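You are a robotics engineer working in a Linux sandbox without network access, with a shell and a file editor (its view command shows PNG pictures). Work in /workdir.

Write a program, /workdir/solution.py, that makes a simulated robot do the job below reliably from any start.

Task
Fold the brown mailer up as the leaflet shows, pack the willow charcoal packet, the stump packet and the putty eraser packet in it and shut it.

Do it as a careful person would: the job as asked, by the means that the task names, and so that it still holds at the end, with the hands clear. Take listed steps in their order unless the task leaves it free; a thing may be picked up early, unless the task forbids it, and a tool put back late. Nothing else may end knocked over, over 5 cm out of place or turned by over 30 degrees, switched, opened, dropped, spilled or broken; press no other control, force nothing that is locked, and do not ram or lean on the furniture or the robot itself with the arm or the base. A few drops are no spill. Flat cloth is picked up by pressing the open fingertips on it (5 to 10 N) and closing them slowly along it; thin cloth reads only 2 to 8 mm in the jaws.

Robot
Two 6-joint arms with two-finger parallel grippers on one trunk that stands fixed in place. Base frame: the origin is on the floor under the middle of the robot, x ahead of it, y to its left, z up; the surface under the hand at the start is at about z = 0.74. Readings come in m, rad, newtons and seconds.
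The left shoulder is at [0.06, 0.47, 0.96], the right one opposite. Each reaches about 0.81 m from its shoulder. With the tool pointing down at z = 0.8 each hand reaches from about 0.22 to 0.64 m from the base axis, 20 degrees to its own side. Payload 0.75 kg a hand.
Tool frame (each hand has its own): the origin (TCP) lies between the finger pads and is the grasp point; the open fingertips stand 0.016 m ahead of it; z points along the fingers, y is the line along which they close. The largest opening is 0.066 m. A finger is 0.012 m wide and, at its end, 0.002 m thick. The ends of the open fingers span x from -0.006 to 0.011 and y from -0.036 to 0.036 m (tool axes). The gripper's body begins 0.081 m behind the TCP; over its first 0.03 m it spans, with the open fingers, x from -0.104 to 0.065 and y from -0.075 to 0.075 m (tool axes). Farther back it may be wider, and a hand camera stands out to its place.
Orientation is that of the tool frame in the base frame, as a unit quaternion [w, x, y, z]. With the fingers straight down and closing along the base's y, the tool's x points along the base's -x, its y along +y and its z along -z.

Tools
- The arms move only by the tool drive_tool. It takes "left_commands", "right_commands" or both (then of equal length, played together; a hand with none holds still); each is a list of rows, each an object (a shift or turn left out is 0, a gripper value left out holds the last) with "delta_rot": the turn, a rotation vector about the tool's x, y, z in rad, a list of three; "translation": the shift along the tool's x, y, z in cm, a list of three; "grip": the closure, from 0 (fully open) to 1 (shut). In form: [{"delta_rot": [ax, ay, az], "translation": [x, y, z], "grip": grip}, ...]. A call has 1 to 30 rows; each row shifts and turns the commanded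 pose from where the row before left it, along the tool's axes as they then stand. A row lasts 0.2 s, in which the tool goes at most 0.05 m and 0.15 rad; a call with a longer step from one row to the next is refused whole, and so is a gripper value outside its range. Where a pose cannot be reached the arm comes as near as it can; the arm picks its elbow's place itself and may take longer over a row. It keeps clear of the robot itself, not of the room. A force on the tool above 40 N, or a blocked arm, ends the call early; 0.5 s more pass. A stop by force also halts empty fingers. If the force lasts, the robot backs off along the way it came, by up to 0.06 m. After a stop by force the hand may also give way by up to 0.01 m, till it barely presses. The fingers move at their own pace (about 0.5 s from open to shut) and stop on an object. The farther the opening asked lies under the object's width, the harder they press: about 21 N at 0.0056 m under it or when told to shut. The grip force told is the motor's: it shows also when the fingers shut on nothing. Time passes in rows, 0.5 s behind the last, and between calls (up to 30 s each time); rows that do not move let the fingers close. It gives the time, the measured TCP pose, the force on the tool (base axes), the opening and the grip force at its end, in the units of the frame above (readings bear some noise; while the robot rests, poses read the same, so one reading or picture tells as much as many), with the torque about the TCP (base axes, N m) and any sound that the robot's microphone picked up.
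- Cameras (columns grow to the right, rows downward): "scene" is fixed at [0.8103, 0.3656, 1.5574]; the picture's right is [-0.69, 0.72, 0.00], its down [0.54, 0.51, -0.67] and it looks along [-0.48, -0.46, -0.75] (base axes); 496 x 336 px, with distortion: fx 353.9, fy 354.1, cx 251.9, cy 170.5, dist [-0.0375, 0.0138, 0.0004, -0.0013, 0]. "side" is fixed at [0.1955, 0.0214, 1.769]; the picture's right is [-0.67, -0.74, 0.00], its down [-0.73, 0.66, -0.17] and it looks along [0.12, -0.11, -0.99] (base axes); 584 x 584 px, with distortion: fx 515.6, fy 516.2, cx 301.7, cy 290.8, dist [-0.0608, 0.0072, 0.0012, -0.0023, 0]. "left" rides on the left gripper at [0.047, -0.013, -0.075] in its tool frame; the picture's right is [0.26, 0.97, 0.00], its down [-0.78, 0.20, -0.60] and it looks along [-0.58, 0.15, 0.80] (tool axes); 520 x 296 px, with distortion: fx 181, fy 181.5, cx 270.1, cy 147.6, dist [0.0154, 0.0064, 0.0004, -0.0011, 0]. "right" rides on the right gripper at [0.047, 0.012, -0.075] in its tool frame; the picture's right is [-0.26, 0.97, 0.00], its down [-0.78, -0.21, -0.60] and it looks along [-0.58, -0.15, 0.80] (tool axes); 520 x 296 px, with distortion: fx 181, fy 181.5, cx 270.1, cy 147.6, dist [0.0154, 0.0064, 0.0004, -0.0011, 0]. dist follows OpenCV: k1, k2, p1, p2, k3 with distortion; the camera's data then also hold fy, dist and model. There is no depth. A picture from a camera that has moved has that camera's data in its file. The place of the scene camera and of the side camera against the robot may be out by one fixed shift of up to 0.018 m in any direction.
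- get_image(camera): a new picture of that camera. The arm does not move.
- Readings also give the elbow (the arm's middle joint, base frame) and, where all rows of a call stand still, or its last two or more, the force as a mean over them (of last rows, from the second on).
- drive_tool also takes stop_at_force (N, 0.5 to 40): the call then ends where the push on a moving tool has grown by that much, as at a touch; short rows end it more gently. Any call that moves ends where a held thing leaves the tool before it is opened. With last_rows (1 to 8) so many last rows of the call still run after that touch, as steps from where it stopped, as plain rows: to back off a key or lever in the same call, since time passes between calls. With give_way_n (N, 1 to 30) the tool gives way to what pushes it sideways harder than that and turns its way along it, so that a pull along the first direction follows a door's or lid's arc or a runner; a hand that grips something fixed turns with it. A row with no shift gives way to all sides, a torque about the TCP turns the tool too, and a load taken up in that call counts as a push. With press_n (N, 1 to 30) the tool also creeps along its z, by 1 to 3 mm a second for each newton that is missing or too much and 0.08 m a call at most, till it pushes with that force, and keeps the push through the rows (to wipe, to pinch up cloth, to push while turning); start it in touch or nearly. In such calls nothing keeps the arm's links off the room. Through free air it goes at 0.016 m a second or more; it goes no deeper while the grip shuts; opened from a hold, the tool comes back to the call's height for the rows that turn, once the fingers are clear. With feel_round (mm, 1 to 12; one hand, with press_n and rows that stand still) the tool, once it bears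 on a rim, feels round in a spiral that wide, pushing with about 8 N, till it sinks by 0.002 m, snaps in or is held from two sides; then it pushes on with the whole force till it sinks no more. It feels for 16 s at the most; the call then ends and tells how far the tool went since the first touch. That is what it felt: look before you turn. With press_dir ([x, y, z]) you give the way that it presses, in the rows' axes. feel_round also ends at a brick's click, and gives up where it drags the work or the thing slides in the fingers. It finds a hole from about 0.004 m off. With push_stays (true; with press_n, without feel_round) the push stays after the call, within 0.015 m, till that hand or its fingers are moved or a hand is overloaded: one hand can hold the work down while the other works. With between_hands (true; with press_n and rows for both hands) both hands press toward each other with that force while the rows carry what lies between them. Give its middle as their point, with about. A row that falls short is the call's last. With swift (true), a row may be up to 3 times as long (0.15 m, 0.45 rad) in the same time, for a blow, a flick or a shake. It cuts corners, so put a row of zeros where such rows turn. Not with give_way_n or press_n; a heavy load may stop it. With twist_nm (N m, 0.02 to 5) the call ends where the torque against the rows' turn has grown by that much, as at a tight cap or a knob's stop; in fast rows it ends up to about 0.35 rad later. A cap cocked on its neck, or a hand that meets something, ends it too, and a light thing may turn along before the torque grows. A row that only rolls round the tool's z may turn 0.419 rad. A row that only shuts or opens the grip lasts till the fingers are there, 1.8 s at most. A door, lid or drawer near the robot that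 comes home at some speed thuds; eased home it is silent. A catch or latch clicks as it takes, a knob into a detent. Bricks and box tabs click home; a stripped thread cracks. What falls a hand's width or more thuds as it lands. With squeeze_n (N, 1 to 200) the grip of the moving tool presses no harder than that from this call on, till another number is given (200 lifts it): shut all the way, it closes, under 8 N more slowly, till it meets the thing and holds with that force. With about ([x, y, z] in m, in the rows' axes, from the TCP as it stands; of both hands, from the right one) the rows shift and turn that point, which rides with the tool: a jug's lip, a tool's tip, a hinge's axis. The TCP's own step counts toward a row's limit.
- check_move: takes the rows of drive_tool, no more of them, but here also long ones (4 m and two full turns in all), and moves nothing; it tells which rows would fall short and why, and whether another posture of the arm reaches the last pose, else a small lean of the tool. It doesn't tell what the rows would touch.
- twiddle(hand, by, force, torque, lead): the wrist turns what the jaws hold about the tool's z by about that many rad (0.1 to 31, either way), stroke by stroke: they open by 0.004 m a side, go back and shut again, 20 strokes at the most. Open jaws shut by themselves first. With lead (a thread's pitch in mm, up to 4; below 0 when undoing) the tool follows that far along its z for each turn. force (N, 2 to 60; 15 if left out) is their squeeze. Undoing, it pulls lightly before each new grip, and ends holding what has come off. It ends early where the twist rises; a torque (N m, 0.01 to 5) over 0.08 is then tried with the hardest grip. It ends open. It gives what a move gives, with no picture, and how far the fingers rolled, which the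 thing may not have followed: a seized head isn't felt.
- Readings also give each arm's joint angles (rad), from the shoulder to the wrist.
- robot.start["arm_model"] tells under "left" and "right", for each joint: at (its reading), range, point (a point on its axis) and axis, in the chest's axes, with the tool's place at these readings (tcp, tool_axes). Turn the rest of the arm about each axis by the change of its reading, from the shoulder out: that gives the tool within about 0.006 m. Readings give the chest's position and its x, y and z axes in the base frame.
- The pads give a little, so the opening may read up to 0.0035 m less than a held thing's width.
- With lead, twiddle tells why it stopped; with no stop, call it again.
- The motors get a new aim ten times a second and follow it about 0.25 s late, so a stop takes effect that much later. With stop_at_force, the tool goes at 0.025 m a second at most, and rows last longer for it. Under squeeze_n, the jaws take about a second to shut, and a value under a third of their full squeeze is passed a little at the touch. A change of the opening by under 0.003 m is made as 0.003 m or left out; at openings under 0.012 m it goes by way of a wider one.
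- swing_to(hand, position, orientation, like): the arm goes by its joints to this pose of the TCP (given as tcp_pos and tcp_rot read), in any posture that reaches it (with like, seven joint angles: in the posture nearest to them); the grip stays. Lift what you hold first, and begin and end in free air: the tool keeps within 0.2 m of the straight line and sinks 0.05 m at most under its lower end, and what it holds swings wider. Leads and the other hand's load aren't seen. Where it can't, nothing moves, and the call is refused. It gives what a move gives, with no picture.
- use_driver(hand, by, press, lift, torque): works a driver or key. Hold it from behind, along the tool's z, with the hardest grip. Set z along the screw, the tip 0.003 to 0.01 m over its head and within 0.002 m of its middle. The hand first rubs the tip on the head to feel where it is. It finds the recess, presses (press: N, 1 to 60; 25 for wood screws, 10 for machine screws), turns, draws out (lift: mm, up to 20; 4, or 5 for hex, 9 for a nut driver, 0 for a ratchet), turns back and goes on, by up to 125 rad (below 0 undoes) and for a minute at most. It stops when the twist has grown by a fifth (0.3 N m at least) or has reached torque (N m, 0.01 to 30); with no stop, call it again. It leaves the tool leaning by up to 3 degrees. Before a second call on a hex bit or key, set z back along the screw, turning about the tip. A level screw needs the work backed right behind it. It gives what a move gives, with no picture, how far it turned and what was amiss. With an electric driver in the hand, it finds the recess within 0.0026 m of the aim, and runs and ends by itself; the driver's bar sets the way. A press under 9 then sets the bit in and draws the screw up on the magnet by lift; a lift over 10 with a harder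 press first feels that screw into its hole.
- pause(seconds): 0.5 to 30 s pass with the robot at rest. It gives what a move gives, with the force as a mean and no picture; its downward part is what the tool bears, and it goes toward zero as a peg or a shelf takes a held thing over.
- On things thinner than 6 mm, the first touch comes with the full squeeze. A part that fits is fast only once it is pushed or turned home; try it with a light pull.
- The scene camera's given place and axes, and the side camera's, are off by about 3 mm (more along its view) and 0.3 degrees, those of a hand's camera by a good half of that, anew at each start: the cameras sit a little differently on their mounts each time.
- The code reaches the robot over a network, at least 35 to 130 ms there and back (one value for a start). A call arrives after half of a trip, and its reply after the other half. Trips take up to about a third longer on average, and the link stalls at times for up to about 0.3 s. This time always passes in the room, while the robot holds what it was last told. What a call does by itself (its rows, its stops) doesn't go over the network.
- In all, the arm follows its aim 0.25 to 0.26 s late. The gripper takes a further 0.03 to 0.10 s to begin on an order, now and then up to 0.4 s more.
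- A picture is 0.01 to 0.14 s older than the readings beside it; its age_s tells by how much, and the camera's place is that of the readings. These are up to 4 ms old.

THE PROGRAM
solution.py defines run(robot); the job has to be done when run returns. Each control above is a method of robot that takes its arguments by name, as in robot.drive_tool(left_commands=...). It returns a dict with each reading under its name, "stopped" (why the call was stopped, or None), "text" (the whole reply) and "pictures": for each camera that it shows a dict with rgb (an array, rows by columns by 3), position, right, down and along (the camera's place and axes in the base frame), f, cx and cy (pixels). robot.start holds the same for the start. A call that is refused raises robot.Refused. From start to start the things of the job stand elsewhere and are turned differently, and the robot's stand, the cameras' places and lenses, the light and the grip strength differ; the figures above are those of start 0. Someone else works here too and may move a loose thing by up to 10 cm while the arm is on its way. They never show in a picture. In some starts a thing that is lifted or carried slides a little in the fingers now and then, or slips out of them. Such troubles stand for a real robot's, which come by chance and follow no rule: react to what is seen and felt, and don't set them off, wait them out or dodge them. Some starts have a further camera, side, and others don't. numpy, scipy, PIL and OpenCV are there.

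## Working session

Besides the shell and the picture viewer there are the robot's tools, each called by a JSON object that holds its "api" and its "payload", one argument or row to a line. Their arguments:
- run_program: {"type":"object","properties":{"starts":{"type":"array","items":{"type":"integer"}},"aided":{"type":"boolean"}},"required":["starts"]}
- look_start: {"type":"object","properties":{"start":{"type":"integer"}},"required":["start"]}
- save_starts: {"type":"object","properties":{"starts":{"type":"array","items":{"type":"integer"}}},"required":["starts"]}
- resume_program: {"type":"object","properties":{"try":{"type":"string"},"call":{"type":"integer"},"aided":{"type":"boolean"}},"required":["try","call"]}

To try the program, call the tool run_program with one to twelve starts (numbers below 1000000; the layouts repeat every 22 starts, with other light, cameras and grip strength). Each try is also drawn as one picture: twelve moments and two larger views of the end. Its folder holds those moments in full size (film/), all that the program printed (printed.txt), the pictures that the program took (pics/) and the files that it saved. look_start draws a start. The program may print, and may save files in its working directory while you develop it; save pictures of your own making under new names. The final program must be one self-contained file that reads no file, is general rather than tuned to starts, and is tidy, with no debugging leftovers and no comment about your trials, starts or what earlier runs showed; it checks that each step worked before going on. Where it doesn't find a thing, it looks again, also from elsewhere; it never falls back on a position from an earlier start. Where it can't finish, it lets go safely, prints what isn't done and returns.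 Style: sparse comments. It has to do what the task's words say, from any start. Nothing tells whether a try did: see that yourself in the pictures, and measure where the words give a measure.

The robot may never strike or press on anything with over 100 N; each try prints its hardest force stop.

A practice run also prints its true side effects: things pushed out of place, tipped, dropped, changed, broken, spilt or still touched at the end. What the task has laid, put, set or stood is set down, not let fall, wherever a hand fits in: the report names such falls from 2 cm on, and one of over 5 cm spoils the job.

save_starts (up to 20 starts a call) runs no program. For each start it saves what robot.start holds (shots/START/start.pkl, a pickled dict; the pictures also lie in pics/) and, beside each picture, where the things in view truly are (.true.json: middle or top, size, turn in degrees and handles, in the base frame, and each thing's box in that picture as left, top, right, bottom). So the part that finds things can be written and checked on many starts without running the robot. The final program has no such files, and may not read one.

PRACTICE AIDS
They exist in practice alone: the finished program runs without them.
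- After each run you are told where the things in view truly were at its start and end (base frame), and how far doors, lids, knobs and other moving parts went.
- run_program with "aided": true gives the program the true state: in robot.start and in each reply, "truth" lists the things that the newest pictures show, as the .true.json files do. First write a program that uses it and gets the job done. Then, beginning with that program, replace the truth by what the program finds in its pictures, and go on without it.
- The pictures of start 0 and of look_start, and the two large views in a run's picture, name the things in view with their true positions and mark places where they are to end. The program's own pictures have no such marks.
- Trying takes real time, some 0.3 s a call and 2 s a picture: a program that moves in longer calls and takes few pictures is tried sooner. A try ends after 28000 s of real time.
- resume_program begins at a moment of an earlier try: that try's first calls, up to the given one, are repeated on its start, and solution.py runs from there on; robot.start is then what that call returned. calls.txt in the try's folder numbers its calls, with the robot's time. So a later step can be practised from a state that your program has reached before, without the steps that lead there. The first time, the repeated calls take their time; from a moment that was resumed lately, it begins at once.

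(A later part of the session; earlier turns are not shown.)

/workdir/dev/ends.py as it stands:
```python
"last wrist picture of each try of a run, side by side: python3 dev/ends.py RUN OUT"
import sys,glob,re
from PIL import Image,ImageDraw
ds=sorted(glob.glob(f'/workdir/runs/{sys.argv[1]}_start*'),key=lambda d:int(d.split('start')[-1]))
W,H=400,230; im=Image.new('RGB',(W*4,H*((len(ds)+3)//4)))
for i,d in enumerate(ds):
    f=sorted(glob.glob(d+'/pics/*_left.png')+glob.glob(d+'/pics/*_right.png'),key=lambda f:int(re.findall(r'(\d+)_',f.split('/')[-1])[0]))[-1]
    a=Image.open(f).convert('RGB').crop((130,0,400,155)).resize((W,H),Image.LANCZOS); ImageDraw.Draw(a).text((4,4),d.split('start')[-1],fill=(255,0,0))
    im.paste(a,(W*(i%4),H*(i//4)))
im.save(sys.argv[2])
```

{"api": "run_program", "payload": {
  "starts": [146,150,151,152,153,154,155,156,157,158,159,160],
  "aided": false
}}

```text
start 146: the program ran to its end; ended at 1177 s after 527 calls; force stops 0; side effects: none; picture: runs/111_start146/film.png
truly, at the start (base frame, m): brown mailer middle [0.346, 0.265, 0.741], turned -97.0 degrees; willow charcoal packet middle [0.578, -0.121, 0.766], turned -81.0 degrees; brown mailer inside top [0.35, 0.265, 0.743], turned -97.0 degrees; stump packet middle [0.494, -0.134, 0.766], turned -81.0 degrees; putty eraser packet middle [0.41, -0.147, 0.766], turned -81.0 degrees; brown mailer back wall middle [0.428, 0.255, 0.741], turned to -0.0 degrees (shut 90.0, open 0.0); brown mailer right back ear middle [0.414, 0.149, 0.741], turned to 0.0 degrees (shut 90.0, open 0.0); brown mailer right outer wall middle [0.331, 0.146, 0.741], turned to -0.0 degrees (shut 90.0, open 0.0); brown mailer right wall top middle [0.327, 0.111, 0.741],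 turned to -0.0 degrees (shut 90.0, open 0.0); brown mailer lid middle [0.509, 0.246, 0.741], turned to -0.0 degrees (shut 90.0, open 0.0); brown mailer front wall middle [0.264, 0.275, 0.741], turned to 0.0 degrees (shut 90.0, open 0.0); brown mailer right lid wing middle [0.497, 0.146, 0.741], turned to 0.0 degrees (shut 90.0, open 0.0); brown mailer right front ear middle [0.252, 0.168, 0.741], turned to -0.0 degrees (shut 90.0, open 0.0); brown mailer left back ear middle [0.44, 0.362, 0.741], turned to 0.0 degrees (shut 90.0, open 0.0); brown mailer left outer wall middle [0.36, 0.384, 0.741], turned to -0.0 degrees (shut 90.0, open 0.0); brown mailer right inner wall middle [0.323, 0.078, 0.741], turned to -0.0 degrees (shut 90.0, open 0.0)
truly, at the end (base frame, m): brown mailer middle [0.376, 0.116, 0.741], turned -93.0 degrees; willow charcoal packet middle [0.37, 0.116, 0.751], turned -91.0 degrees; stump packet middle [0.371, 0.119, 0.767], turned -93.0 degrees; putty eraser packet middle [0.37, 0.118, 0.783], turned -93.0 degrees; brown mailer left wall top middle [0.381, 0.201, 0.804], turned to 94.6 degrees (shut 90.0, open 0.0); brown mailer left front ear middle [0.352, 0.203, 0.772], turned to 89.5 degrees (shut 90.0, open 0.0); brown mailer left outer wall middle [0.381, 0.205, 0.773], turned to 89.6 degrees (shut 90.0, open 0.0); brown mailer left inner wall middle [0.381, 0.197, 0.773], turned to 84.7 degrees (shut 90.0, open 0.0); brown mailer left lid wing middle [0.382, 0.193, 0.779], turned to 90.9 degrees (shut 90.0, open 0.0); brown mailer left back ear middle [0.409, 0.199, 0.771], turned to 89.5 degrees (shut 90.0, open 0.0)
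truly, parts that move: brown mailer back wall turns from 90 (shut) to 0 (open) degrees: -0 at the start, -0 to 141 on the way, 91.2 at the end; brown mailer right back ear turns from 90 (shut) to 0 (open) degrees: 0 at the start, -6.1 to 160.9 on the way, 89.5 at the end; brown mailer right outer wall turns from 90 (shut) to 0 (open) degrees: -0 at the start, -1 to 90.5 on the way, 89.6 at the end; brown mailer right wall top turns from 90 (shut) to 0 (open) degrees: -0 at the start, -0 to 98.7 on the way, 93.1 at the end; brown mailer lid turns from 90 (shut) to 0 (open) degrees: -0 at the start, -76.6 to 91.5 on the way, 91.4 at the end; brown mailer front wall turns from 90 (shut) to 0 (open) degrees: 0 at the start, 0 to 145.2 on the way, 89.2 at the end; brown mailer right lid wing turns from 90 (shut) to 0 (open) degrees: 0 at the start, 0 to 157.7 on the way, 94.2 at the end; brown mailer right front ear turns from 90 (shut) to 0 (open) degrees: -0 at the start, -19.9 to 154.6 on the way, 89.5 at the end
packing the stump packet: the stump packet is not where it was
The mailer is folded, packed and shut.

start 150: the program ran to its end; ended at 1185 s after 513 calls; force stops 0; side effects: none; picture: runs/111_start150/film.png
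truly, at the start (base frame, m): brown mailer middle [0.331, 0.278, 0.741], turned -97.0 degrees; willow charcoal packet middle [0.351, -0.181, 0.766], turned 149.0 degrees; brown mailer inside top [0.335, 0.278, 0.743], turned -97.0 degrees; stump packet middle [0.395, -0.108, 0.766], turned 149.0 degrees; putty eraser packet middle [0.439, -0.035, 0.766], turned 149.0 degrees; goods board middle [0.395, -0.108, 0.749], turned 149.0 degrees; brown mailer right outer wall middle [0.316, 0.159, 0.741], turned to -0.0 degrees (shut 90.0, open 0.0); brown mailer right inner wall middle [0.307, 0.091, 0.741], turned to -0.0 degrees (shut 90.0, open 0.0); brown mailer right wall top middle [0.311, 0.125, 0.741], turned to -0.0 degrees (shut 90.0, open 0.0); brown mailer right front ear middle [0.236, 0.182, 0.741], turned to -0.0 degrees (shut 90.0, open 0.0); brown mailer right back ear middle [0.398, 0.161, 0.741], turned to 0.0 degrees (shut 90.0, open 0.0); brown mailer front wall middle [0.249, 0.289, 0.741], turned to 0.0 degrees (shut 90.0, open 0.0); brown mailer back wall middle [0.414, 0.268, 0.741], turned to -0.0 degrees (shut 90.0, open 0.0); brown mailer right lid wing middle [0.481, 0.158, 0.741], turned to 0.0 degrees (shut 90.0, open 0.0); brown mailer lid middle [0.494, 0.257, 0.741], turned to -0.0 degrees (shut 90.0, open 0.0); brown mailer left front ear middle [0.264, 0.395, 0.741], turned to -0.0 degrees (shut 90.0, open 0.0)
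truly, at the end (base frame, m): brown mailer middle [0.328, 0.126, 0.741], turned -106.0 degrees; willow charcoal packet middle [0.323, 0.129, 0.751], turned 74.0 degrees; brown mailer inside top [0.332, 0.125, 0.743], turned -106.0 degrees; stump packet middle [0.323, 0.128, 0.767], turned 72.0 degrees; putty eraser packet middle [0.323, 0.132, 0.783], turned 73.0 degrees; brown mailer left wall top middle [0.353, 0.208, 0.804], turned to 94.7 degrees (shut 90.0, open 0.0); brown mailer left front ear middle [0.325, 0.216, 0.772], turned to 89.5 degrees (shut 90.0, open 0.0); brown mailer left outer wall middle [0.354, 0.211, 0.773], turned to 89.6 degrees (shut 90.0, open 0.0); brown mailer left inner wall middle [0.352, 0.204, 0.773], turned to 84.7 degrees (shut 90.0, open 0.0); brown mailer left lid wing middle [0.352, 0.199, 0.779], turned to 91.7 degrees (shut 90.0, open 0.0); brown mailer left back ear middle [0.38, 0.2, 0.771], turned to 89.5 degrees (shut 90.0, open 0.0)
truly, parts that move: brown mailer right outer wall turns from 90 (shut) to 0 (open) degrees: -0 at the start, -0 to 90.5 on the way, 89.6 at the end; brown mailer right inner wall turns from 90 (shut) to 0 (open) degrees: -0 at the start, -0 to 109.4 on the way, 85.1 at the end; brown mailer right wall top turns from 90 (shut) to 0 (open) degrees: -0 at the start, -0.1 to 98.9 on the way, 94.2 at the end; brown mailer right front ear turns from 90 (shut) to 0 (open) degrees: -0 at the start, -21.1 to 153.4 on the way, 89.5 at the end; brown mailer right back ear turns from 90 (shut) to 0 (open) degrees: 0 at the start, -7.1 to 152.5 on the way, 89.5 at the end; brown mailer front wall turns from 90 (shut) to 0 (open) degrees: 0 at the start, 0 to 145.7 on the way, 89.2 at the end; brown mailer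 back wall turns from 90 (shut) to 0 (open) degrees: -0 at the start, -0 to 141.7 on the way, 91.2 at the end; brown mailer right lid wing turns from 90 (shut) to 0 (open) degrees: 0 at the start, 0 to 145.5 on the way, 88.2 at the end
The mailer is folded, packed and shut.

start 151: the program ran to its end; ended at 1195 s after 530 calls; force stops 0; side effects: none; picture: runs/111_start151/film.png
truly, at the start (base frame, m): brown mailer middle [0.404, 0.131, 0.741], turned -77.0 degrees; willow charcoal packet middle [0.472, -0.282, 0.766], turned -104.0 degrees; brown mailer inside top [0.408, 0.132, 0.743], turned -77.0 degrees; stump packet middle [0.39, -0.261, 0.766], turned -104.0 degrees; putty eraser packet middle [0.308, -0.24, 0.766], turned -104.0 degrees; brown mailer front wall middle [0.323, 0.112, 0.741], turned to 0.0 degrees (shut 90.0, open 0.0); goods board middle [0.39, -0.261, 0.749], turned -104.0 degrees; brown mailer right front ear middle [0.349, 0.008, 0.741], turned to -0.0 degrees (shut 90.0, open 0.0); brown mailer left front ear middle [0.3, 0.217, 0.741], turned to -0.0 degrees (shut 90.0, open 0.0); brown mailer right outer wall middle [0.431, 0.014, 0.741], turned to -0.0 degrees (shut 90.0, open 0.0); brown mailer left outer wall middle [0.377, 0.248, 0.741], turned to -0.0 degrees (shut 90.0, open 0.0); brown mailer back wall middle [0.485, 0.15, 0.741], turned to -0.0 degrees (shut 90.0, open 0.0); brown mailer right wall top middle [0.439, -0.02, 0.741], turned to -0.0 degrees (shut 90.0, open 0.0); brown mailer left wall top middle [0.369, 0.282, 0.741], turned to -0.0 degrees (shut 90.0, open 0.0); brown mailer right back ear middle [0.508, 0.045, 0.741], turned to 0.0 degrees (shut 90.0, open 0.0); brown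 mailer right inner wall middle [0.447, -0.053, 0.741], turned to -0.0 degrees (shut 90.0, open 0.0)
truly, at the end (base frame, m): brown mailer middle [0.386, 0.08, 0.741], turned -91.0 degrees; willow charcoal packet middle [0.381, 0.084, 0.751], turned -91.0 degrees; stump packet middle [0.382, 0.086, 0.767], turned -91.0 degrees; putty eraser packet middle [0.382, 0.084, 0.783], turned -91.0 degrees; goods board middle [0.39, -0.261, 0.749], turned -104.0 degrees
truly, parts that move: brown mailer front wall turns from 90 (shut) to 0 (open) degrees: 0 at the start, -0.9 to 146.2 on the way, 89.2 at the end; brown mailer right front ear turns from 90 (shut) to 0 (open) degrees: -0 at the start, -22.5 to 154.6 on the way, 89.5 at the end; brown mailer left front ear turns from 90 (shut) to 0 (open) degrees: -0 at the start, -24.8 to 152.7 on the way, 89.5 at the end; brown mailer right outer wall turns from 90 (shut) to 0 (open) degrees: -0 at the start, -0 to 90.5 on the way, 89.6 at the end; brown mailer left outer wall turns from 90 (shut) to 0 (open) degrees: -0 at the start, -0 to 90.4 on the way, 89.6 at the end; brown mailer back wall turns from 90 (shut) to 0 (open) degrees: -0 at the start, -0 to 141.9 on the way, 91.2 at the end; brown mailer right wall top turns from 90 (shut) to 0 (open) degrees: -0 at the start, -0 to 98.1 on the way, 93.8 at the end; brown mailer left wall top turns from 90 (shut) to 0 (open) degrees: -0 at the start, -0 to 99 on the way, 93.9 at the end
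packing the stump packet: the stump packet is not where it was
The mailer is folded, packed and shut.

start 152: the program ran to its end; ended at 1141 s after 485 calls; force stops 0; side effects: none; picture: runs/111_start152/film.png
truly, at the start (base frame, m): brown mailer middle [0.447, 0.238, 0.741], turned -78.0 degrees; willow charcoal packet middle [0.524, -0.23, 0.766], turned -148.0 degrees; brown mailer inside top [0.451, 0.238, 0.743], turned -78.0 degrees; stump packet middle [0.479, -0.158, 0.766], turned -148.0 degrees; putty eraser packet middle [0.434, -0.086, 0.766], turned -148.0 degrees; brown mailer left outer wall middle [0.422, 0.355, 0.741], turned to -0.0 degrees (shut 90.0, open 0.0); brown mailer back wall middle [0.528, 0.255, 0.741], turned to -0.0 degrees (shut 90.0, open 0.0); brown mailer left back ear middle [0.504, 0.36, 0.741], turned to 0.0 degrees (shut 90.0, open 0.0); brown mailer front wall middle [0.366, 0.22, 0.741], turned to 0.0 degrees (shut 90.0, open 0.0); brown mailer left wall top middle [0.414, 0.389, 0.741], turned to -0.0 degrees (shut 90.0, open 0.0); brown mailer left front ear middle [0.345, 0.325, 0.741], turned to -0.0 degrees (shut 90.0, open 0.0); brown mailer left inner wall middle [0.407, 0.422, 0.741], turned to -0.0 degrees (shut 90.0, open 0.0); brown mailer lid middle [0.608, 0.273, 0.741], turned to -0.0 degrees (shut 90.0, open 0.0); brown mailer left lid wing middle [0.587, 0.37, 0.741], turned to 0.0 degrees (shut 90.0, open 0.0); brown mailer right outer wall middle [0.473, 0.12, 0.741], turned to -0.0 degrees (shut 90.0, open 0.0); brown mailer right back ear middle [0.55, 0.15, 0.741], turned to 0.0 degrees (shut 90.0, open 0.0)
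truly, at the end (base frame, m): brown mailer middle [0.378, 0.157, 0.741], turned -97.0 degrees; willow charcoal packet middle [0.382, 0.156, 0.751], turned -93.0 degrees; brown mailer inside top [0.382, 0.157, 0.743], turned -97.0 degrees; stump packet middle [0.375, 0.157, 0.767], turned -96.0 degrees; putty eraser packet middle [0.376, 0.161, 0.783], turned -98.0 degrees; brown mailer left wall top middle [0.388, 0.242, 0.804], turned to 93.9 degrees (shut 90.0, open 0.0); brown mailer left front ear middle [0.359, 0.245, 0.772], turned to 89.5 degrees (shut 90.0, open 0.0); brown mailer left outer wall middle [0.389, 0.245, 0.773], turned to 89.6 degrees (shut 90.0, open 0.0); brown mailer left inner wall middle [0.388, 0.238, 0.773], turned to 85.4 degrees (shut 90.0, open 0.0); brown mailer left lid wing middle [0.389, 0.233, 0.779], turned to 91.9 degrees (shut 90.0, open 0.0); brown mailer left back ear middle [0.416, 0.238, 0.771], turned to 89.5 degrees (shut 90.0, open 0.0)
truly, parts that move: brown mailer left outer wall turns from 90 (shut) to 0 (open) degrees: -0 at the start, -0 to 90.6 on the way, 89.6 at the end; brown mailer back wall turns from 90 (shut) to 0 (open) degrees: -0 at the start, -0 to 141.7 on the way, 91.2 at the end; brown mailer left back ear turns from 90 (shut) to 0 (open) degrees: 0 at the start, -22.4 to 155.9 on the way, 89.5 at the end; brown mailer front wall turns from 90 (shut) to 0 (open) degrees: 0 at the start, -0.1 to 145.9 on the way, 89.2 at the end; brown mailer left wall top turns from 90 (shut) to 0 (open) degrees: -0 at the start, -0 to 98.6 on the way, 93.9 at the end; brown mailer left front ear turns from 90 (shut) to 0 (open) degrees: -0 at the start, -24 to 160.5 on the way, 89.5 at the end; brown mailer left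 inner wall turns from 90 (shut) to 0 (open) degrees: -0 at the start, -0 to 109.7 on the way, 85.4 at the end; brown mailer lid turns from 90 (shut) to 0 (open) degrees: -0 at the start, -77.5 to 91.5 on the way, 91.5 at the end
The mailer is folded, packed and shut.

start 153: the program ran to its end; ended at 1211 s after 537 calls; force stops 0; side effects: none; picture: runs/111_start153/film.png
truly, at the start (base frame, m): brown mailer middle [0.397, 0.26, 0.741], turned -64.0 degrees; willow charcoal packet middle [0.356, -0.131, 0.766], turned 77.0 degrees; brown mailer inside top [0.401, 0.261, 0.743], turned -64.0 degrees; stump packet middle [0.439, -0.149, 0.766], turned 77.0 degrees; putty eraser packet middle [0.522, -0.168, 0.766], turned 77.0 degrees; goods board middle [0.439, -0.149, 0.749], turned 77.0 degrees; brown mailer front wall middle [0.323, 0.223, 0.741], turned to 0.0 degrees (shut 90.0, open 0.0); brown mailer right front ear middle [0.371, 0.127, 0.741], turned to -0.0 degrees (shut 90.0, open 0.0); brown mailer right inner wall middle [0.48, 0.09, 0.741], turned to -0.0 degrees (shut 90.0, open 0.0); brown mailer right wall top middle [0.465, 0.121, 0.741], turned to -0.0 degrees (shut 90.0, open 0.0); brown mailer right outer wall middle [0.45, 0.152, 0.741], turned to -0.0 degrees (shut 90.0, open 0.0); brown mailer left front ear middle [0.277, 0.32, 0.741], turned to -0.0 degrees (shut 90.0, open 0.0); brown mailer left outer wall middle [0.344, 0.367, 0.741], turned to -0.0 degrees (shut 90.0, open 0.0); brown mailer back wall middle [0.472, 0.296, 0.741], turned to -0.0 degrees (shut 90.0, open 0.0); brown mailer right back ear middle [0.518, 0.199, 0.741], turned to 0.0 degrees (shut 90.0, open 0.0); brown mailer left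 wall top middle [0.329, 0.399, 0.741], turned to -0.0 degrees (shut 90.0, open 0.0)
truly, at the end (base frame, m): brown mailer middle [0.358, 0.108, 0.741], turned -93.0 degrees; willow charcoal packet middle [0.353, 0.105, 0.751], turned 87.0 degrees; stump packet middle [0.354, 0.107, 0.767], turned 87.0 degrees; putty eraser packet middle [0.355, 0.109, 0.783], turned 87.0 degrees; brown mailer left wall top middle [0.362, 0.193, 0.804], turned to 94.0 degrees (shut 90.0, open 0.0); brown mailer left front ear middle [0.333, 0.194, 0.772], turned to 89.5 degrees (shut 90.0, open 0.0); brown mailer left outer wall middle [0.362, 0.196, 0.773], turned to 89.6 degrees (shut 90.0, open 0.0); brown mailer left inner wall middle [0.362, 0.189, 0.773], turned to 85.3 degrees (shut 90.0, open 0.0); brown mailer left lid wing middle [0.363, 0.185, 0.779], turned to 89.0 degrees (shut 90.0, open 0.0); brown mailer left back ear middle [0.39, 0.191, 0.771], turned to 89.5 degrees (shut 90.0, open 0.0)
truly, parts that move: brown mailer front wall turns from 90 (shut) to 0 (open) degrees: 0 at the start, 0 to 144.3 on the way, 89.2 at the end; brown mailer right front ear turns from 90 (shut) to 0 (open) degrees: -0 at the start, -17.7 to 154 on the way, 89.5 at the end; brown mailer right inner wall turns from 90 (shut) to 0 (open) degrees: -0 at the start, -0 to 109.6 on the way, 85.3 at the end; brown mailer right wall top turns from 90 (shut) to 0 (open) degrees: -0 at the start, -0.1 to 98.7 on the way, 94 at the end; brown mailer right outer wall turns from 90 (shut) to 0 (open) degrees: -0 at the start, -0 to 90.5 on the way, 89.6 at the end; brown mailer left front ear turns from 90 (shut) to 0 (open) degrees: -0 at the start, -21.1 to 154.9 on the way, 89.5 at the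 end; brown mailer left outer wall turns from 90 (shut) to 0 (open) degrees: -0 at the start, -0 to 90.5 on the way, 89.6 at the end; brown mailer back wall turns from 90 (shut) to 0 (open) degrees: -0 at the start, -0 to 140.8 on the way, 91.2 at the end
packing the putty eraser packet: the putty eraser packet is not where it was
The mailer is folded, packed and shut.

start 154: the program ran to its end; ended at 1113 s after 477 calls; force stops 0; side effects: none; picture: runs/111_start154/film.png
truly, at the start (base frame, m): brown mailer middle [0.308, 0.128, 0.741], turned -89.0 degrees; willow charcoal packet middle [0.371, -0.363, 0.766], turned -179.0 degrees; brown mailer inside top [0.312, 0.128, 0.743], turned -89.0 degrees; stump packet middle [0.37, -0.278, 0.766], turned -179.0 degrees; putty eraser packet middle [0.369, -0.193, 0.766], turned -179.0 degrees; goods board middle [0.37, -0.278, 0.749], turned -179.0 degrees; brown mailer right outer wall middle [0.311, 0.008, 0.741], turned to -0.0 degrees (shut 90.0, open 0.0); brown mailer right back ear middle [0.392, 0.022, 0.741], turned to 0.0 degrees (shut 90.0, open 0.0); brown mailer back wall middle [0.391, 0.13, 0.741], turned to -0.0 degrees (shut 90.0, open 0.0); brown mailer right wall top middle [0.311, -0.027, 0.741], turned to -0.0 degrees (shut 90.0, open 0.0); brown mailer right front ear middle [0.229, 0.019, 0.741], turned to -0.0 degrees (shut 90.0, open 0.0); brown mailer right inner wall middle [0.312, -0.061, 0.741], turned to -0.0 degrees (shut 90.0, open 0.0); brown mailer front wall middle [0.226, 0.126, 0.741], turned to 0.0 degrees (shut 90.0, open 0.0); brown mailer right lid wing middle [0.475, 0.031, 0.741], turned to 0.0 degrees (shut 90.0, open 0.0); brown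 mailer lid middle [0.473, 0.131, 0.741], turned to -0.0 degrees (shut 90.0, open 0.0); brown mailer left back ear middle [0.388, 0.237, 0.741], turned to 0.0 degrees (shut 90.0, open 0.0)
truly, at the end (base frame, m): brown mailer middle [0.356, 0.117, 0.741], turned -91.0 degrees; willow charcoal packet middle [0.35, 0.12, 0.751], turned 89.0 degrees; stump packet middle [0.348, 0.121, 0.767], turned 89.0 degrees; putty eraser packet middle [0.348, 0.121, 0.783], turned -91.0 degrees; goods board middle [0.37, -0.278, 0.749], turned -179.0 degrees; brown mailer left wall top middle [0.358, 0.203, 0.804], turned to 94.7 degrees (shut 90.0, open 0.0); brown mailer left front ear middle [0.329, 0.203, 0.772], turned to 89.5 degrees (shut 90.0, open 0.0); brown mailer left outer wall middle [0.358, 0.206, 0.773], turned to 89.6 degrees (shut 90.0, open 0.0); brown mailer left inner wall middle [0.358, 0.199, 0.773], turned to 84.7 degrees (shut 90.0, open 0.0); brown mailer left lid wing middle [0.36, 0.195, 0.779], turned to 89.1 degrees (shut 90.0, open 0.0); brown mailer left back ear middle [0.387, 0.202, 0.771], turned to 89.5 degrees (shut 90.0, open 0.0)
truly, parts that move: brown mailer right outer wall turns from 90 (shut) to 0 (open) degrees: -0 at the start, -0 to 90.5 on the way, 89.6 at the end; brown mailer right back ear turns from 90 (shut) to 0 (open) degrees: 0 at the start, -7.2 to 152.9 on the way, 89.5 at the end; brown mailer back wall turns from 90 (shut) to 0 (open) degrees: -0 at the start, -0 to 141.7 on the way, 91.2 at the end; brown mailer right wall top turns from 90 (shut) to 0 (open) degrees: -0 at the start, -0 to 98.8 on the way, 94.3 at the end; brown mailer right front ear turns from 90 (shut) to 0 (open) degrees: -0 at the start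, -20.7 to 155.6 on the way, 89.5 at the end; brown mailer right inner wall turns from 90 (shut) to 0 (open) degrees: -0 at the start, -0.1 to 110.1 on the way, 85 at the end; brown mailer front wall turns from 90 (shut) to 0 (open) degrees: 0 at the start, 0 to 145.5 on the way, 89.2 at the end; brown mailer right lid wing turns from 90 (shut) to 0 (open) degrees: 0 at the start, -0.3 to 152.4 on the way, 90.9 at the end
The mailer is folded, packed and shut.

start 155: the program ran to its end; ended at 1164 s after 509 calls; force stops 1, the hardest at 40 N; side effects: none; picture: runs/111_start155/film.png
truly, at the start (base frame, m): brown mailer middle [0.321, 0.181, 0.741], turned -93.0 degrees; willow charcoal packet middle [0.428, -0.164, 0.766], turned 99.0 degrees; brown mailer inside top [0.325, 0.181, 0.743], turned -93.0 degrees; stump packet middle [0.512, -0.15, 0.766], turned 99.0 degrees; putty eraser packet middle [0.595, -0.137, 0.766], turned 99.0 degrees; brown mailer right inner wall middle [0.312, -0.008, 0.741], turned to -0.0 degrees (shut 90.0, open 0.0); brown mailer right wall top middle [0.314, 0.026, 0.741], turned to -0.0 degrees (shut 90.0, open 0.0); goods board middle [0.512, -0.15, 0.749], turned 99.0 degrees; brown mailer right outer wall middle [0.315, 0.061, 0.741], turned to -0.0 degrees (shut 90.0, open 0.0); brown mailer back wall middle [0.404, 0.177, 0.741], turned to -0.0 degrees (shut 90.0, open 0.0); brown mailer right back ear middle [0.397, 0.07, 0.741], turned to 0.0 degrees (shut 90.0, open 0.0); brown mailer front wall middle [0.238, 0.185, 0.741], turned to 0.0 degrees (shut 90.0, open 0.0); brown mailer right front ear middle [0.235, 0.077, 0.741], turned to -0.0 degrees (shut 90.0, open 0.0); brown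 mailer lid middle [0.485, 0.173, 0.741], turned to -0.0 degrees (shut 90.0, open 0.0); brown mailer left outer wall middle [0.327, 0.301, 0.741], turned to -0.0 degrees (shut 90.0, open 0.0); brown mailer left back ear middle [0.407, 0.284, 0.741], turned to 0.0 degrees (shut 90.0, open 0.0)
truly, at the end (base frame, m): brown mailer middle [0.361, 0.107, 0.741], turned -92.0 degrees; willow charcoal packet middle [0.355, 0.109, 0.751], turned 88.0 degrees; stump packet middle [0.355, 0.108, 0.767], turned 87.0 degrees; putty eraser packet middle [0.353, 0.11, 0.783], turned 90.0 degrees; brown mailer left wall top middle [0.364, 0.192, 0.804], turned to 94.7 degrees (shut 90.0, open 0.0); brown mailer left front ear middle [0.334, 0.193, 0.772], turned to 89.5 degrees (shut 90.0, open 0.0); brown mailer left outer wall middle [0.364, 0.196, 0.773], turned to 89.6 degrees (shut 90.0, open 0.0); brown mailer left inner wall middle [0.364, 0.189, 0.773], turned to 84.7 degrees (shut 90.0, open 0.0); brown mailer left lid wing middle [0.365, 0.185, 0.779], turned to 89.1 degrees (shut 90.0, open 0.0); brown mailer left back ear middle [0.392, 0.192, 0.771], turned to 89.5 degrees (shut 90.0, open 0.0)
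truly, parts that move: brown mailer right inner wall turns from 90 (shut) to 0 (open) degrees: -0 at the start, -0 to 109.5 on the way, 85.8 at the end; brown mailer right wall top turns from 90 (shut) to 0 (open) degrees: -0 at the start, -0 to 98.6 on the way, 93.5 at the end; brown mailer right outer wall turns from 90 (shut) to 0 (open) degrees: -0 at the start, -0.1 to 90.5 on the way, 89.6 at the end; brown mailer back wall turns from 90 (shut) to 0 (open) degrees: -0 at the start, -0 to 141.7 on the way, 91.2 at the end; brown mailer right back ear turns from 90 (shut) to 0 (open) degrees: 0 at the start, -6.9 to 162.4 on the way, 89.5 at the end; brown mailer front wall turns from 90 (shut) to 0 (open) degrees: 0 at the start, -0.4 to 145.5 on the way, 89.2 at the end; brown mailer right front ear turns from 90 (shut) to 0 (open) degrees: -0 at the start, -20.7 to 155.2 on the way, 89.5 at the end; brown mailer lid turns from 90 (shut) to 0 (open) degrees: -0 at the start, -77 to 91.5 on the way, 91.5 at the end
folding the back panel: the left arm was held up (stopped in row 2 (left hand): the force on the tool passed its limit at 40 N (the readings are from after the stop); the commanded pose is now the measured one)
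The mailer is folded, packed and shut.

start 156: the program ran to its end; ended at 1152 s after 500 calls; force stops 0; side effects: none; picture: runs/111_start156/film.png
truly, at the start (base frame, m): brown mailer middle [0.344, 0.077, 0.741], turned -51.0 degrees; willow charcoal packet middle [0.464, -0.286, 0.766], turned -89.0 degrees; brown mailer inside top [0.347, 0.079, 0.743], turned -51.0 degrees; stump packet middle [0.379, -0.287, 0.766], turned -89.0 degrees; putty eraser packet middle [0.294, -0.288, 0.766], turned -89.0 degrees; goods board middle [0.379, -0.287, 0.749], turned -89.0 degrees; brown mailer front wall middle [0.279, 0.025, 0.741], turned to 0.0 degrees (shut 90.0, open 0.0); brown mailer back wall middle [0.408, 0.129, 0.741], turned to -0.0 degrees (shut 90.0, open 0.0); brown mailer right outer wall middle [0.419, -0.016, 0.741], turned to -0.0 degrees (shut 90.0, open 0.0); brown mailer right front ear middle [0.348, -0.058, 0.741], turned to -0.0 degrees (shut 90.0, open 0.0); brown mailer left outer wall middle [0.268, 0.17, 0.741], turned to -0.0 degrees (shut 90.0, open 0.0); brown mailer right back ear middle [0.475, 0.045, 0.741], turned to 0.0 degrees (shut 90.0, open 0.0); brown mailer left front ear middle [0.212, 0.109, 0.741], turned to -0.0 degrees (shut 90.0, open 0.0); brown mailer left back ear middle [0.339, 0.212, 0.741], turned to 0.0 degrees (shut 90.0, open 0.0); brown mailer right wall top middle [0.441, -0.043, 0.741], turned to -0.0 degrees (shut 90.0, open 0.0); brown mailer left wall top middle [0.246, 0.197, 0.741], turned to -0.0 degrees (shut 90.0, open 0.0)
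truly, at the end (base frame, m): brown mailer middle [0.376, 0.097, 0.741], turned -103.0 degrees; willow charcoal packet middle [0.369, 0.102, 0.751], turned -102.0 degrees; brown mailer inside top [0.379, 0.097, 0.743], turned -103.0 degrees; stump packet middle [0.369, 0.099, 0.767], turned -103.0 degrees; putty eraser packet middle [0.37, 0.099, 0.783], turned -103.0 degrees; goods board middle [0.379, -0.287, 0.749], turned -89.0 degrees; brown mailer left wall top middle [0.394, 0.181, 0.804], turned to 94.3 degrees (shut 90.0, open 0.0); brown mailer left front ear middle [0.366, 0.187, 0.772], turned to 89.5 degrees (shut 90.0, open 0.0)
truly, parts that move: brown mailer front wall turns from 90 (shut) to 0 (open) degrees: 0 at the start, 0 to 145.6 on the way, 89.2 at the end; brown mailer back wall turns from 90 (shut) to 0 (open) degrees: -0 at the start, -0 to 142 on the way, 91.2 at the end; brown mailer right outer wall turns from 90 (shut) to 0 (open) degrees: -0 at the start, -0 to 90.5 on the way, 89.6 at the end; brown mailer right front ear turns from 90 (shut) to 0 (open) degrees: -0 at the start, -20.9 to 154.7 on the way, 89.5 at the end; brown mailer left outer wall turns from 90 (shut) to 0 (open) degrees: -0 at the start, -0 to 90.6 on the way, 89.6 at the end; brown mailer right back ear turns from 90 (shut) to 0 (open) degrees: 0 at the start, -7.6 to 162.2 on the way, 89.5 at the end; brown mailer left front ear turns from 90 (shut) to 0 (open) degrees: -0 at the start, -22.8 to 159.7 on the way, 89.5 at the end; brown mailer left back ear turns from 90 (shut) to 0 (open) degrees: 0 at the start, -21.3 to 160.4 on the way, 89.5 at the end
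The mailer is folded, packed and shut.

start 157: the program ran to its end; ended at 1175 s after 518 calls; force stops 0; side effects: none; picture: runs/111_start157/film.png
truly, at the start (base frame, m): brown mailer middle [0.35, 0.108, 0.741], turned -90.0 degrees; willow charcoal packet middle [0.382, -0.224, 0.766], turned 31.0 degrees; brown mailer inside top [0.354, 0.108, 0.743], turned -90.0 degrees; stump packet middle [0.426, -0.297, 0.766], turned 31.0 degrees; putty eraser packet middle [0.47, -0.37, 0.766], turned 31.0 degrees; brown mailer right outer wall middle [0.351, -0.012, 0.741], turned to -0.0 degrees (shut 90.0, open 0.0); brown mailer back wall middle [0.433, 0.109, 0.741], turned to -0.0 degrees (shut 90.0, open 0.0); brown mailer right back ear middle [0.432, 0.001, 0.741], turned to 0.0 degrees (shut 90.0, open 0.0); brown mailer front wall middle [0.267, 0.108, 0.741], turned to 0.0 degrees (shut 90.0, open 0.0); brown mailer right front ear middle [0.269, 0.0, 0.741], turned to -0.0 degrees (shut 90.0, open 0.0); brown mailer right wall top middle [0.351, -0.046, 0.741], turned to -0.0 degrees (shut 90.0, open 0.0); brown mailer right inner wall middle [0.351, -0.08, 0.741], turned to -0.0 degrees (shut 90.0, open 0.0); brown mailer right lid wing middle [0.515, 0.009, 0.741], turned to 0.0 degrees (shut 90.0, open 0.0); brown mailer lid middle [0.514, 0.109, 0.741], turned to -0.0 degrees (shut 90.0, open 0.0); brown mailer left outer wall middle [0.349, 0.228, 0.741], turned to -0.0 degrees (shut 90.0, open 0.0); brown mailer left back ear middle [0.431, 0.216, 0.741], turned to 0.0 degrees (shut 90.0, open 0.0)
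truly, at the end (base frame, m): brown mailer middle [0.361, 0.107, 0.741], turned -90.0 degrees; willow charcoal packet middle [0.357, 0.107, 0.751], turned -89.0 degrees; stump packet middle [0.359, 0.106, 0.767], turned -90.0 degrees; putty eraser packet middle [0.358, 0.108, 0.783], turned -90.0 degrees; goods board middle [0.426, -0.297, 0.749], turned 31.0 degrees; brown mailer left wall top middle [0.361, 0.192, 0.804], turned to 93.9 degrees (shut 90.0, open 0.0); brown mailer left front ear middle [0.332, 0.192, 0.772], turned to 89.5 degrees (shut 90.0, open 0.0); brown mailer left outer wall middle [0.361, 0.195, 0.773], turned to 89.6 degrees (shut 90.0, open 0.0); brown mailer left inner wall middle [0.361, 0.188, 0.773], turned to 85.4 degrees (shut 90.0, open 0.0); brown mailer left lid wing middle [0.363, 0.182, 0.779], turned to 93.4 degrees (shut 90.0, open 0.0); brown mailer left back ear middle [0.389, 0.192, 0.771], turned to 89.5 degrees (shut 90.0, open 0.0)
truly, parts that move: brown mailer right outer wall turns from 90 (shut) to 0 (open) degrees: -0 at the start, -0 to 90.5 on the way, 89.6 at the end; brown mailer back wall turns from 90 (shut) to 0 (open) degrees: -0 at the start, -0 to 142.1 on the way, 91.2 at the end; brown mailer right back ear turns from 90 (shut) to 0 (open) degrees: 0 at the start, -8.5 to 155 on the way, 89.4 at the end; brown mailer front wall turns from 90 (shut) to 0 (open) degrees: 0 at the start, -0.2 to 146 on the way, 89.2 at the end; brown mailer right front ear turns from 90 (shut) to 0 (open) degrees: -0 at the start, -22.1 to 154.6 on the way, 89.5 at the end; brown mailer right wall top turns from 90 (shut) to 0 (open) degrees: -0 at the start, -0 to 98.7 on the way, 94 at the end; brown mailer right inner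 wall turns from 90 (shut) to 0 (open) degrees: -0 at the start, -0 to 109.2 on the way, 85.3 at the end; brown mailer right lid wing turns from 90 (shut) to 0 (open) degrees: 0 at the start, -0.1 to 155.3 on the way, 92.7 at the end
The mailer is folded, packed and shut.

start 158: the program ran to its end; ended at 1191 s after 510 calls; force stops 1, the hardest at 49 N; side effects: none; picture: runs/111_start158/film.png
truly, at the start (base frame, m): brown mailer middle [0.397, 0.272, 0.741], turned -61.0 degrees; willow charcoal packet middle [0.517, -0.208, 0.766], turned -102.0 degrees; brown mailer inside top [0.401, 0.274, 0.743], turned -61.0 degrees; stump packet middle [0.434, -0.19, 0.766], turned -102.0 degrees; putty eraser packet middle [0.351, -0.172, 0.766], turned -102.0 degrees; goods board middle [0.434, -0.19, 0.749], turned -102.0 degrees; brown mailer right front ear middle [0.377, 0.139, 0.741], turned to -0.0 degrees (shut 90.0, open 0.0); brown mailer front wall middle [0.325, 0.233, 0.741], turned to 0.0 degrees (shut 90.0, open 0.0); brown mailer right inner wall middle [0.488, 0.107, 0.741], turned to -0.0 degrees (shut 90.0, open 0.0); brown mailer right outer wall middle [0.455, 0.167, 0.741], turned to -0.0 degrees (shut 90.0, open 0.0); brown mailer right wall top middle [0.471, 0.136, 0.741], turned to -0.0 degrees (shut 90.0, open 0.0); brown mailer left front ear middle [0.274, 0.328, 0.741], turned to -0.0 degrees (shut 90.0, open 0.0); brown mailer back wall middle [0.47, 0.312, 0.741], turned to -0.0 degrees (shut 90.0, open 0.0); brown mailer left outer wall middle [0.34, 0.378, 0.741], turned to -0.0 degrees (shut 90.0, open 0.0); brown mailer right back ear middle [0.52, 0.217, 0.741], turned to 0.0 degrees (shut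 90.0, open 0.0); brown mailer left wall top middle [0.323, 0.408, 0.741], turned to -0.0 degrees (shut 90.0, open 0.0)
truly, at the end (base frame, m): brown mailer middle [0.367, 0.096, 0.741], turned -102.0 degrees; willow charcoal packet middle [0.362, 0.099, 0.751], turned -102.0 degrees; brown mailer inside top [0.371, 0.095, 0.743], turned -102.0 degrees; stump packet middle [0.365, 0.099, 0.767], turned -102.0 degrees; putty eraser packet middle [0.365, 0.098, 0.783], turned -102.0 degrees; brown mailer left wall top middle [0.385, 0.179, 0.804], turned to 94.6 degrees (shut 90.0, open 0.0); brown mailer left front ear middle [0.356, 0.185, 0.772], turned to 89.5 degrees (shut 90.0, open 0.0)
truly, parts that move: brown mailer right front ear turns from 90 (shut) to 0 (open) degrees: -0 at the start, -21.1 to 154.6 on the way, 89.5 at the end; brown mailer front wall turns from 90 (shut) to 0 (open) degrees: 0 at the start, 0 to 145.7 on the way, 89.2 at the end; brown mailer right inner wall turns from 90 (shut) to 0 (open) degrees: -0 at the start, -0.1 to 109.3 on the way, 85.3 at the end; brown mailer right outer wall turns from 90 (shut) to 0 (open) degrees: -0 at the start, -0 to 90.5 on the way, 89.6 at the end; brown mailer right wall top turns from 90 (shut) to 0 (open) degrees: -0 at the start, -0 to 97.9 on the way, 94 at the end; brown mailer left front ear turns from 90 (shut) to 0 (open) degrees: -0 at the start, -23.3 to 151.7 on the way, 89.5 at the end; brown mailer back wall turns from 90 (shut) to 0 (open) degrees: -0 at the start, -0 to 141.6 on the way, 91.2 at the end; brown mailer left outer wall turns from 90 (shut) to 0 (open) degrees: -0 at the start, -0 to 90.5 on the way, 89.6 at the end
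rolling in the left wall: the left arm was held up (stopped in row 8 (left hand): the force on the tool passed its limit at 49 N (the readings are from after the stop); the commanded pose is now the measured one)
The mailer is folded, packed and shut.

start 159: the program ran to its end; ended at 1130 s after 478 calls; force stops 0; side effects: none; picture: runs/111_start159/film.png
truly, at the start (base frame, m): brown mailer middle [0.404, 0.217, 0.741], turned -92.0 degrees; willow charcoal packet middle [0.368, -0.125, 0.766], turned 8.0 degrees; brown mailer inside top [0.408, 0.217, 0.743], turned -92.0 degrees; stump packet middle [0.379, -0.209, 0.766], turned 8.0 degrees; putty eraser packet middle [0.39, -0.294, 0.766], turned 8.0 degrees; brown mailer front wall middle [0.321, 0.22, 0.741], turned to 0.0 degrees (shut 90.0, open 0.0); brown mailer right outer wall middle [0.399, 0.097, 0.741], turned to -0.0 degrees (shut 90.0, open 0.0); brown mailer right front ear middle [0.318, 0.112, 0.741], turned to -0.0 degrees (shut 90.0, open 0.0); goods board middle [0.379, -0.209, 0.749], turned 8.0 degrees; brown mailer back wall middle [0.487, 0.214, 0.741], turned to -0.0 degrees (shut 90.0, open 0.0); brown mailer right wall top middle [0.398, 0.062, 0.741], turned to -0.0 degrees (shut 90.0, open 0.0); brown mailer right back ear middle [0.481, 0.106, 0.741], turned to 0.0 degrees (shut 90.0, open 0.0); brown mailer left front ear middle [0.326, 0.327, 0.741], turned to -0.0 degrees (shut 90.0, open 0.0); brown mailer left outer wall middle [0.408, 0.337, 0.741], turned to -0.0 degrees (shut 90.0, open 0.0); brown mailer right inner wall middle [0.397, 0.028, 0.741], turned to -0.0 degrees (shut 90.0, open 0.0); brown mailer left back ear middle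 [0.489, 0.321, 0.741], turned to 0.0 degrees (shut 90.0, open 0.0)
truly, at the end (base frame, m): brown mailer middle [0.354, 0.11, 0.741], turned -91.0 degrees; willow charcoal packet middle [0.349, 0.114, 0.751], turned 89.0 degrees; brown mailer inside top [0.358, 0.109, 0.743], turned -91.0 degrees; stump packet middle [0.348, 0.106, 0.767], turned -91.0 degrees; putty eraser packet middle [0.349, 0.112, 0.783], turned -92.0 degrees; brown mailer left wall top middle [0.356, 0.195, 0.804], turned to 94.2 degrees (shut 90.0, open 0.0); brown mailer left front ear middle [0.327, 0.195, 0.772], turned to 89.5 degrees (shut 90.0, open 0.0); brown mailer left outer wall middle [0.356, 0.198, 0.773], turned to 89.6 degrees (shut 90.0, open 0.0); brown mailer left inner wall middle [0.356, 0.191, 0.773], turned to 85.1 degrees (shut 90.0, open 0.0); brown mailer left lid wing middle [0.357, 0.186, 0.779], turned to 92.2 degrees (shut 90.0, open 0.0); brown mailer left back ear middle [0.384, 0.194, 0.771], turned to 89.5 degrees (shut 90.0, open 0.0); goods board middle [0.379, -0.209, 0.749], turned 8.0 degrees
truly, parts that move: brown mailer front wall turns from 90 (shut) to 0 (open) degrees: 0 at the start, -0.3 to 146.1 on the way, 89.2 at the end; brown mailer right outer wall turns from 90 (shut) to 0 (open) degrees: -0 at the start, -0 to 90.5 on the way, 89.6 at the end; brown mailer right front ear turns from 90 (shut) to 0 (open) degrees: -0 at the start, -22.2 to 155.5 on the way, 89.5 at the end; brown mailer back wall turns from 90 (shut) to 0 (open) degrees: -0 at the start, -0 to 141.4 on the way, 91.2 at the end; brown mailer right wall top turns from 90 (shut) to 0 (open) degrees: -0 at the start, -0 to 98.7 on the way, 94 at the end; brown mailer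 right back ear turns from 90 (shut) to 0 (open) degrees: 0 at the start, -6.6 to 155.4 on the way, 89.5 at the end; brown mailer left front ear turns from 90 (shut) to 0 (open) degrees: -0 at the start, -24.7 to 153.5 on the way, 89.5 at the end; brown mailer left outer wall turns from 90 (shut) to 0 (open) degrees: -0 at the start, -0 to 90.5 on the way, 89.6 at the end
The mailer is folded, packed and shut.

start 160: the program ran to its end; ended at 1140 s after 478 calls; force stops 0; side effects: none; picture: runs/111_start160/film.png
truly, at the start (base frame, m): brown mailer middle [0.311, 0.045, 0.741], turned -90.0 degrees; willow charcoal packet middle [0.506, -0.397, 0.766], turned -151.0 degrees; brown mailer inside top [0.315, 0.045, 0.743], turned -90.0 degrees; stump packet middle [0.464, -0.323, 0.766], turned -151.0 degrees; putty eraser packet middle [0.422, -0.249, 0.766], turned -151.0 degrees; goods board middle [0.464, -0.323, 0.749], turned -151.0 degrees; brown mailer back wall middle [0.395, 0.044, 0.741], turned to -0.0 degrees (shut 90.0, open 0.0); brown mailer right back ear middle [0.393, -0.063, 0.741], turned to 0.0 degrees (shut 90.0, open 0.0); brown mailer right outer wall middle [0.311, -0.075, 0.741], turned to -0.0 degrees (shut 90.0, open 0.0); brown mailer right wall top middle [0.311, -0.11, 0.741], turned to -0.0 degrees (shut 90.0, open 0.0); brown mailer right front ear middle [0.23, -0.063, 0.741], turned to -0.0 degrees (shut 90.0, open 0.0); brown mailer front wall middle [0.229, 0.045, 0.741], turned to 0.0 degrees (shut 90.0, open 0.0); brown mailer right lid wing middle [0.476, -0.056, 0.741], turned to 0.0 degrees (shut 90.0, open 0.0); brown mailer right inner wall middle [0.311, -0.144, 0.741], turned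 to -0.0 degrees (shut 90.0, open 0.0); brown mailer lid middle [0.476, 0.044, 0.741], turned to -0.0 degrees (shut 90.0, open 0.0); brown mailer left back ear middle [0.393, 0.152, 0.741], turned to 0.0 degrees (shut 90.0, open 0.0)
truly, at the end (base frame, m): brown mailer middle [0.339, 0.125, 0.741], turned -92.0 degrees; willow charcoal packet middle [0.334, 0.127, 0.751], turned 89.0 degrees; stump packet middle [0.334, 0.128, 0.767], turned 89.0 degrees; putty eraser packet middle [0.333, 0.123, 0.783], turned 89.0 degrees; goods board middle [0.464, -0.323, 0.749], turned -151.0 degrees; brown mailer left wall top middle [0.342, 0.21, 0.804], turned to 94.6 degrees (shut 90.0, open 0.0); brown mailer left front ear middle [0.313, 0.211, 0.772], turned to 89.5 degrees (shut 90.0, open 0.0); brown mailer left outer wall middle [0.342, 0.214, 0.773], turned to 89.6 degrees (shut 90.0, open 0.0); brown mailer left inner wall middle [0.342, 0.207, 0.773], turned to 84.7 degrees (shut 90.0, open 0.0); brown mailer left lid wing middle [0.343, 0.201, 0.779], turned to 93.0 degrees (shut 90.0, open 0.0); brown mailer left back ear middle [0.37, 0.209, 0.771], turned to 89.5 degrees (shut 90.0, open 0.0)
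truly, parts that move: brown mailer back wall turns from 90 (shut) to 0 (open) degrees: -0 at the start, -0 to 141.5 on the way, 91.2 at the end; brown mailer right back ear turns from 90 (shut) to 0 (open) degrees: 0 at the start, -6.6 to 152.9 on the way, 89.5 at the end; brown mailer right outer wall turns from 90 (shut) to 0 (open) degrees: -0 at the start, -0 to 90.5 on the way, 89.6 at the end; brown mailer right wall top turns from 90 (shut) to 0 (open) degrees: -0 at the start, -0 to 98.8 on the way, 94 at the end; brown mailer right front ear turns from 90 (shut) to 0 (open) degrees: -0 at the start, -19.6 to 153.8 on the way, 89.5 at the end; brown mailer front wall turns from 90 (shut) to 0 (open) degrees: 0 at the start, 0 to 145.1 on the way, 89.2 at the end; brown mailer right lid wing turns from 90 (shut) to 0 (open) degrees: 0 at the start, -0.4 to 153.6 on the way, 91.6 at the end; brown mailer right inner wall turns from 90 (shut) to 0 (open) degrees: -0 at the start, -0 to 109.3 on the way, 85.3 at the end
The mailer is folded, packed and shut.
```

```bash
cd /workdir; python3 dev/ends.py 111 v/ends.png; for s in 155 158; do echo == $s; grep -n -i "stop" runs/111_start$s/calls.txt | cut -c1-200; done; awk '$1>=52 && $1<=100{printf "%s %s %s; ",$1,$2,substr($4,1,5)}' runs/111_start155/calls.txt; echo; echo; awk '$1>=195 && $1<=255{printf "%s %s %s; ",$1,$2,substr($4,1,5)}' runs/111_start158/calls.txt; echo; ls runs/111_start158/pics | grep png | sed 's/.png//' | tr '\n' ' '
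```

```text
== 155
== 158
52 101.6 drive; 53 102.8 drive; 54 103.8 drive; 55 109.3 drive; 56 113.3 drive; 57 114.3 drive; 58 116.9 drive; 59 119.4 drive; 60 120.5 pause; 61 120.5 get_i; 62 123.6 drive; 63 125.2 drive; 64 126.3 drive; 65 127.3 drive; 66 132.8 drive; 67 136.6 drive; 68 137.6 drive; 69 139.1 pause; 70 140.3 drive; 71 142.2 drive; 72 146.4 drive; 73 147.9 pause; 74 150.9 drive; 75 154.0 drive; 76 155.1 pause; 77 155.1 get_i; 78 157.9 drive; 79 158.9 pause; 80 159.0 get_i; 81 164.5 drive; 82 165.4 drive; 83 167.2 drive; 84 168.2 drive; 85 169.3 drive; 86 172.1 drive; 87 178.0 drive; 88 180.4 drive; 89 182.6 drive; 90 184.3 drive; 91 186.3 drive; 92 187.3 pause; 93 187.4 get_i; 94 194.2 drive; 95 195.6 drive; 96 196.6 drive; 97 198.3 drive; 98 199.3 drive; 99 200.2 drive; 100 206.3 drive; 

195 480.4 drive; 196 481.6 drive; 197 483.9 drive; 198 484.8 drive; 199 487.4 drive; 200 488.5 pause; 201 488.7 get_i; 202 491.7 drive; 203 492.5 drive; 204 493.8 drive; 205 494.9 pause; 206 495.0 get_i; 207 499.4 drive; 208 500.6 drive; 209 504.9 drive; 210 509.9 drive; 211 512.5 drive; 212 513.5 drive; 213 515.8 drive; 214 517.8 drive; 215 519.0 drive; 216 520.4 drive; 217 521.8 drive; 218 522.6 drive; 219 524.1 drive; 220 525.5 drive; 221 526.5 drive; 222 528.4 drive; 223 529.8 drive; 224 530.8 drive; 225 533.2 drive; 226 534.8 pause; 227 536.2 drive; 228 537.5 drive; 229 538.8 drive; 230 540.3 drive; 231 546.4 drive; 232 547.2 drive; 233 548.8 pause; 234 550.2 drive; 235 551.5 drive; 236 552.7 drive; 237 554.5 drive; 238 559.8 drive; 239 562.8 drive; 240 563.9 pause; 241 564.0 get_i; 242 567.2 drive; 243 568.3 pause; 244 568.4 get_i; 245 573.8 drive; 246 575.1 drive; 247 576.3 drive; 248 578.0 drive; 249 579.1 drive; 250 581.5 drive; 251 582.6 pause; 252 582.8 get_i; 253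 589.0 drive; 254 591.6 drive; 255 593.3 drive; 
000_left 000_right 000_scene 000_side 005_left 009_left 014_left 018_left 021_left 025_left 032_right 036_right 040_right 044_right 048_right 051_right 055_right 062_left 066_right 081_left 095_left 110_left 127_left 140_left 153_left 169_left 179_left 183_left 196_left 203_left 212_left 225_left 240_left 245_left 283_left 286_right 294_right 307_right 318_right 323_right 337_right 342_right 366_right 373_right 377_right 382_right 385_right 388_right 403_right 406_right 409_right 412_right 427_right 431_right 434_right 437_right 451_right 456_right 464_left 476_left 480_left 484_left 487_left 504_left 507_left 510_left 520_right 537_right 545_left 553_right 560_left 
```

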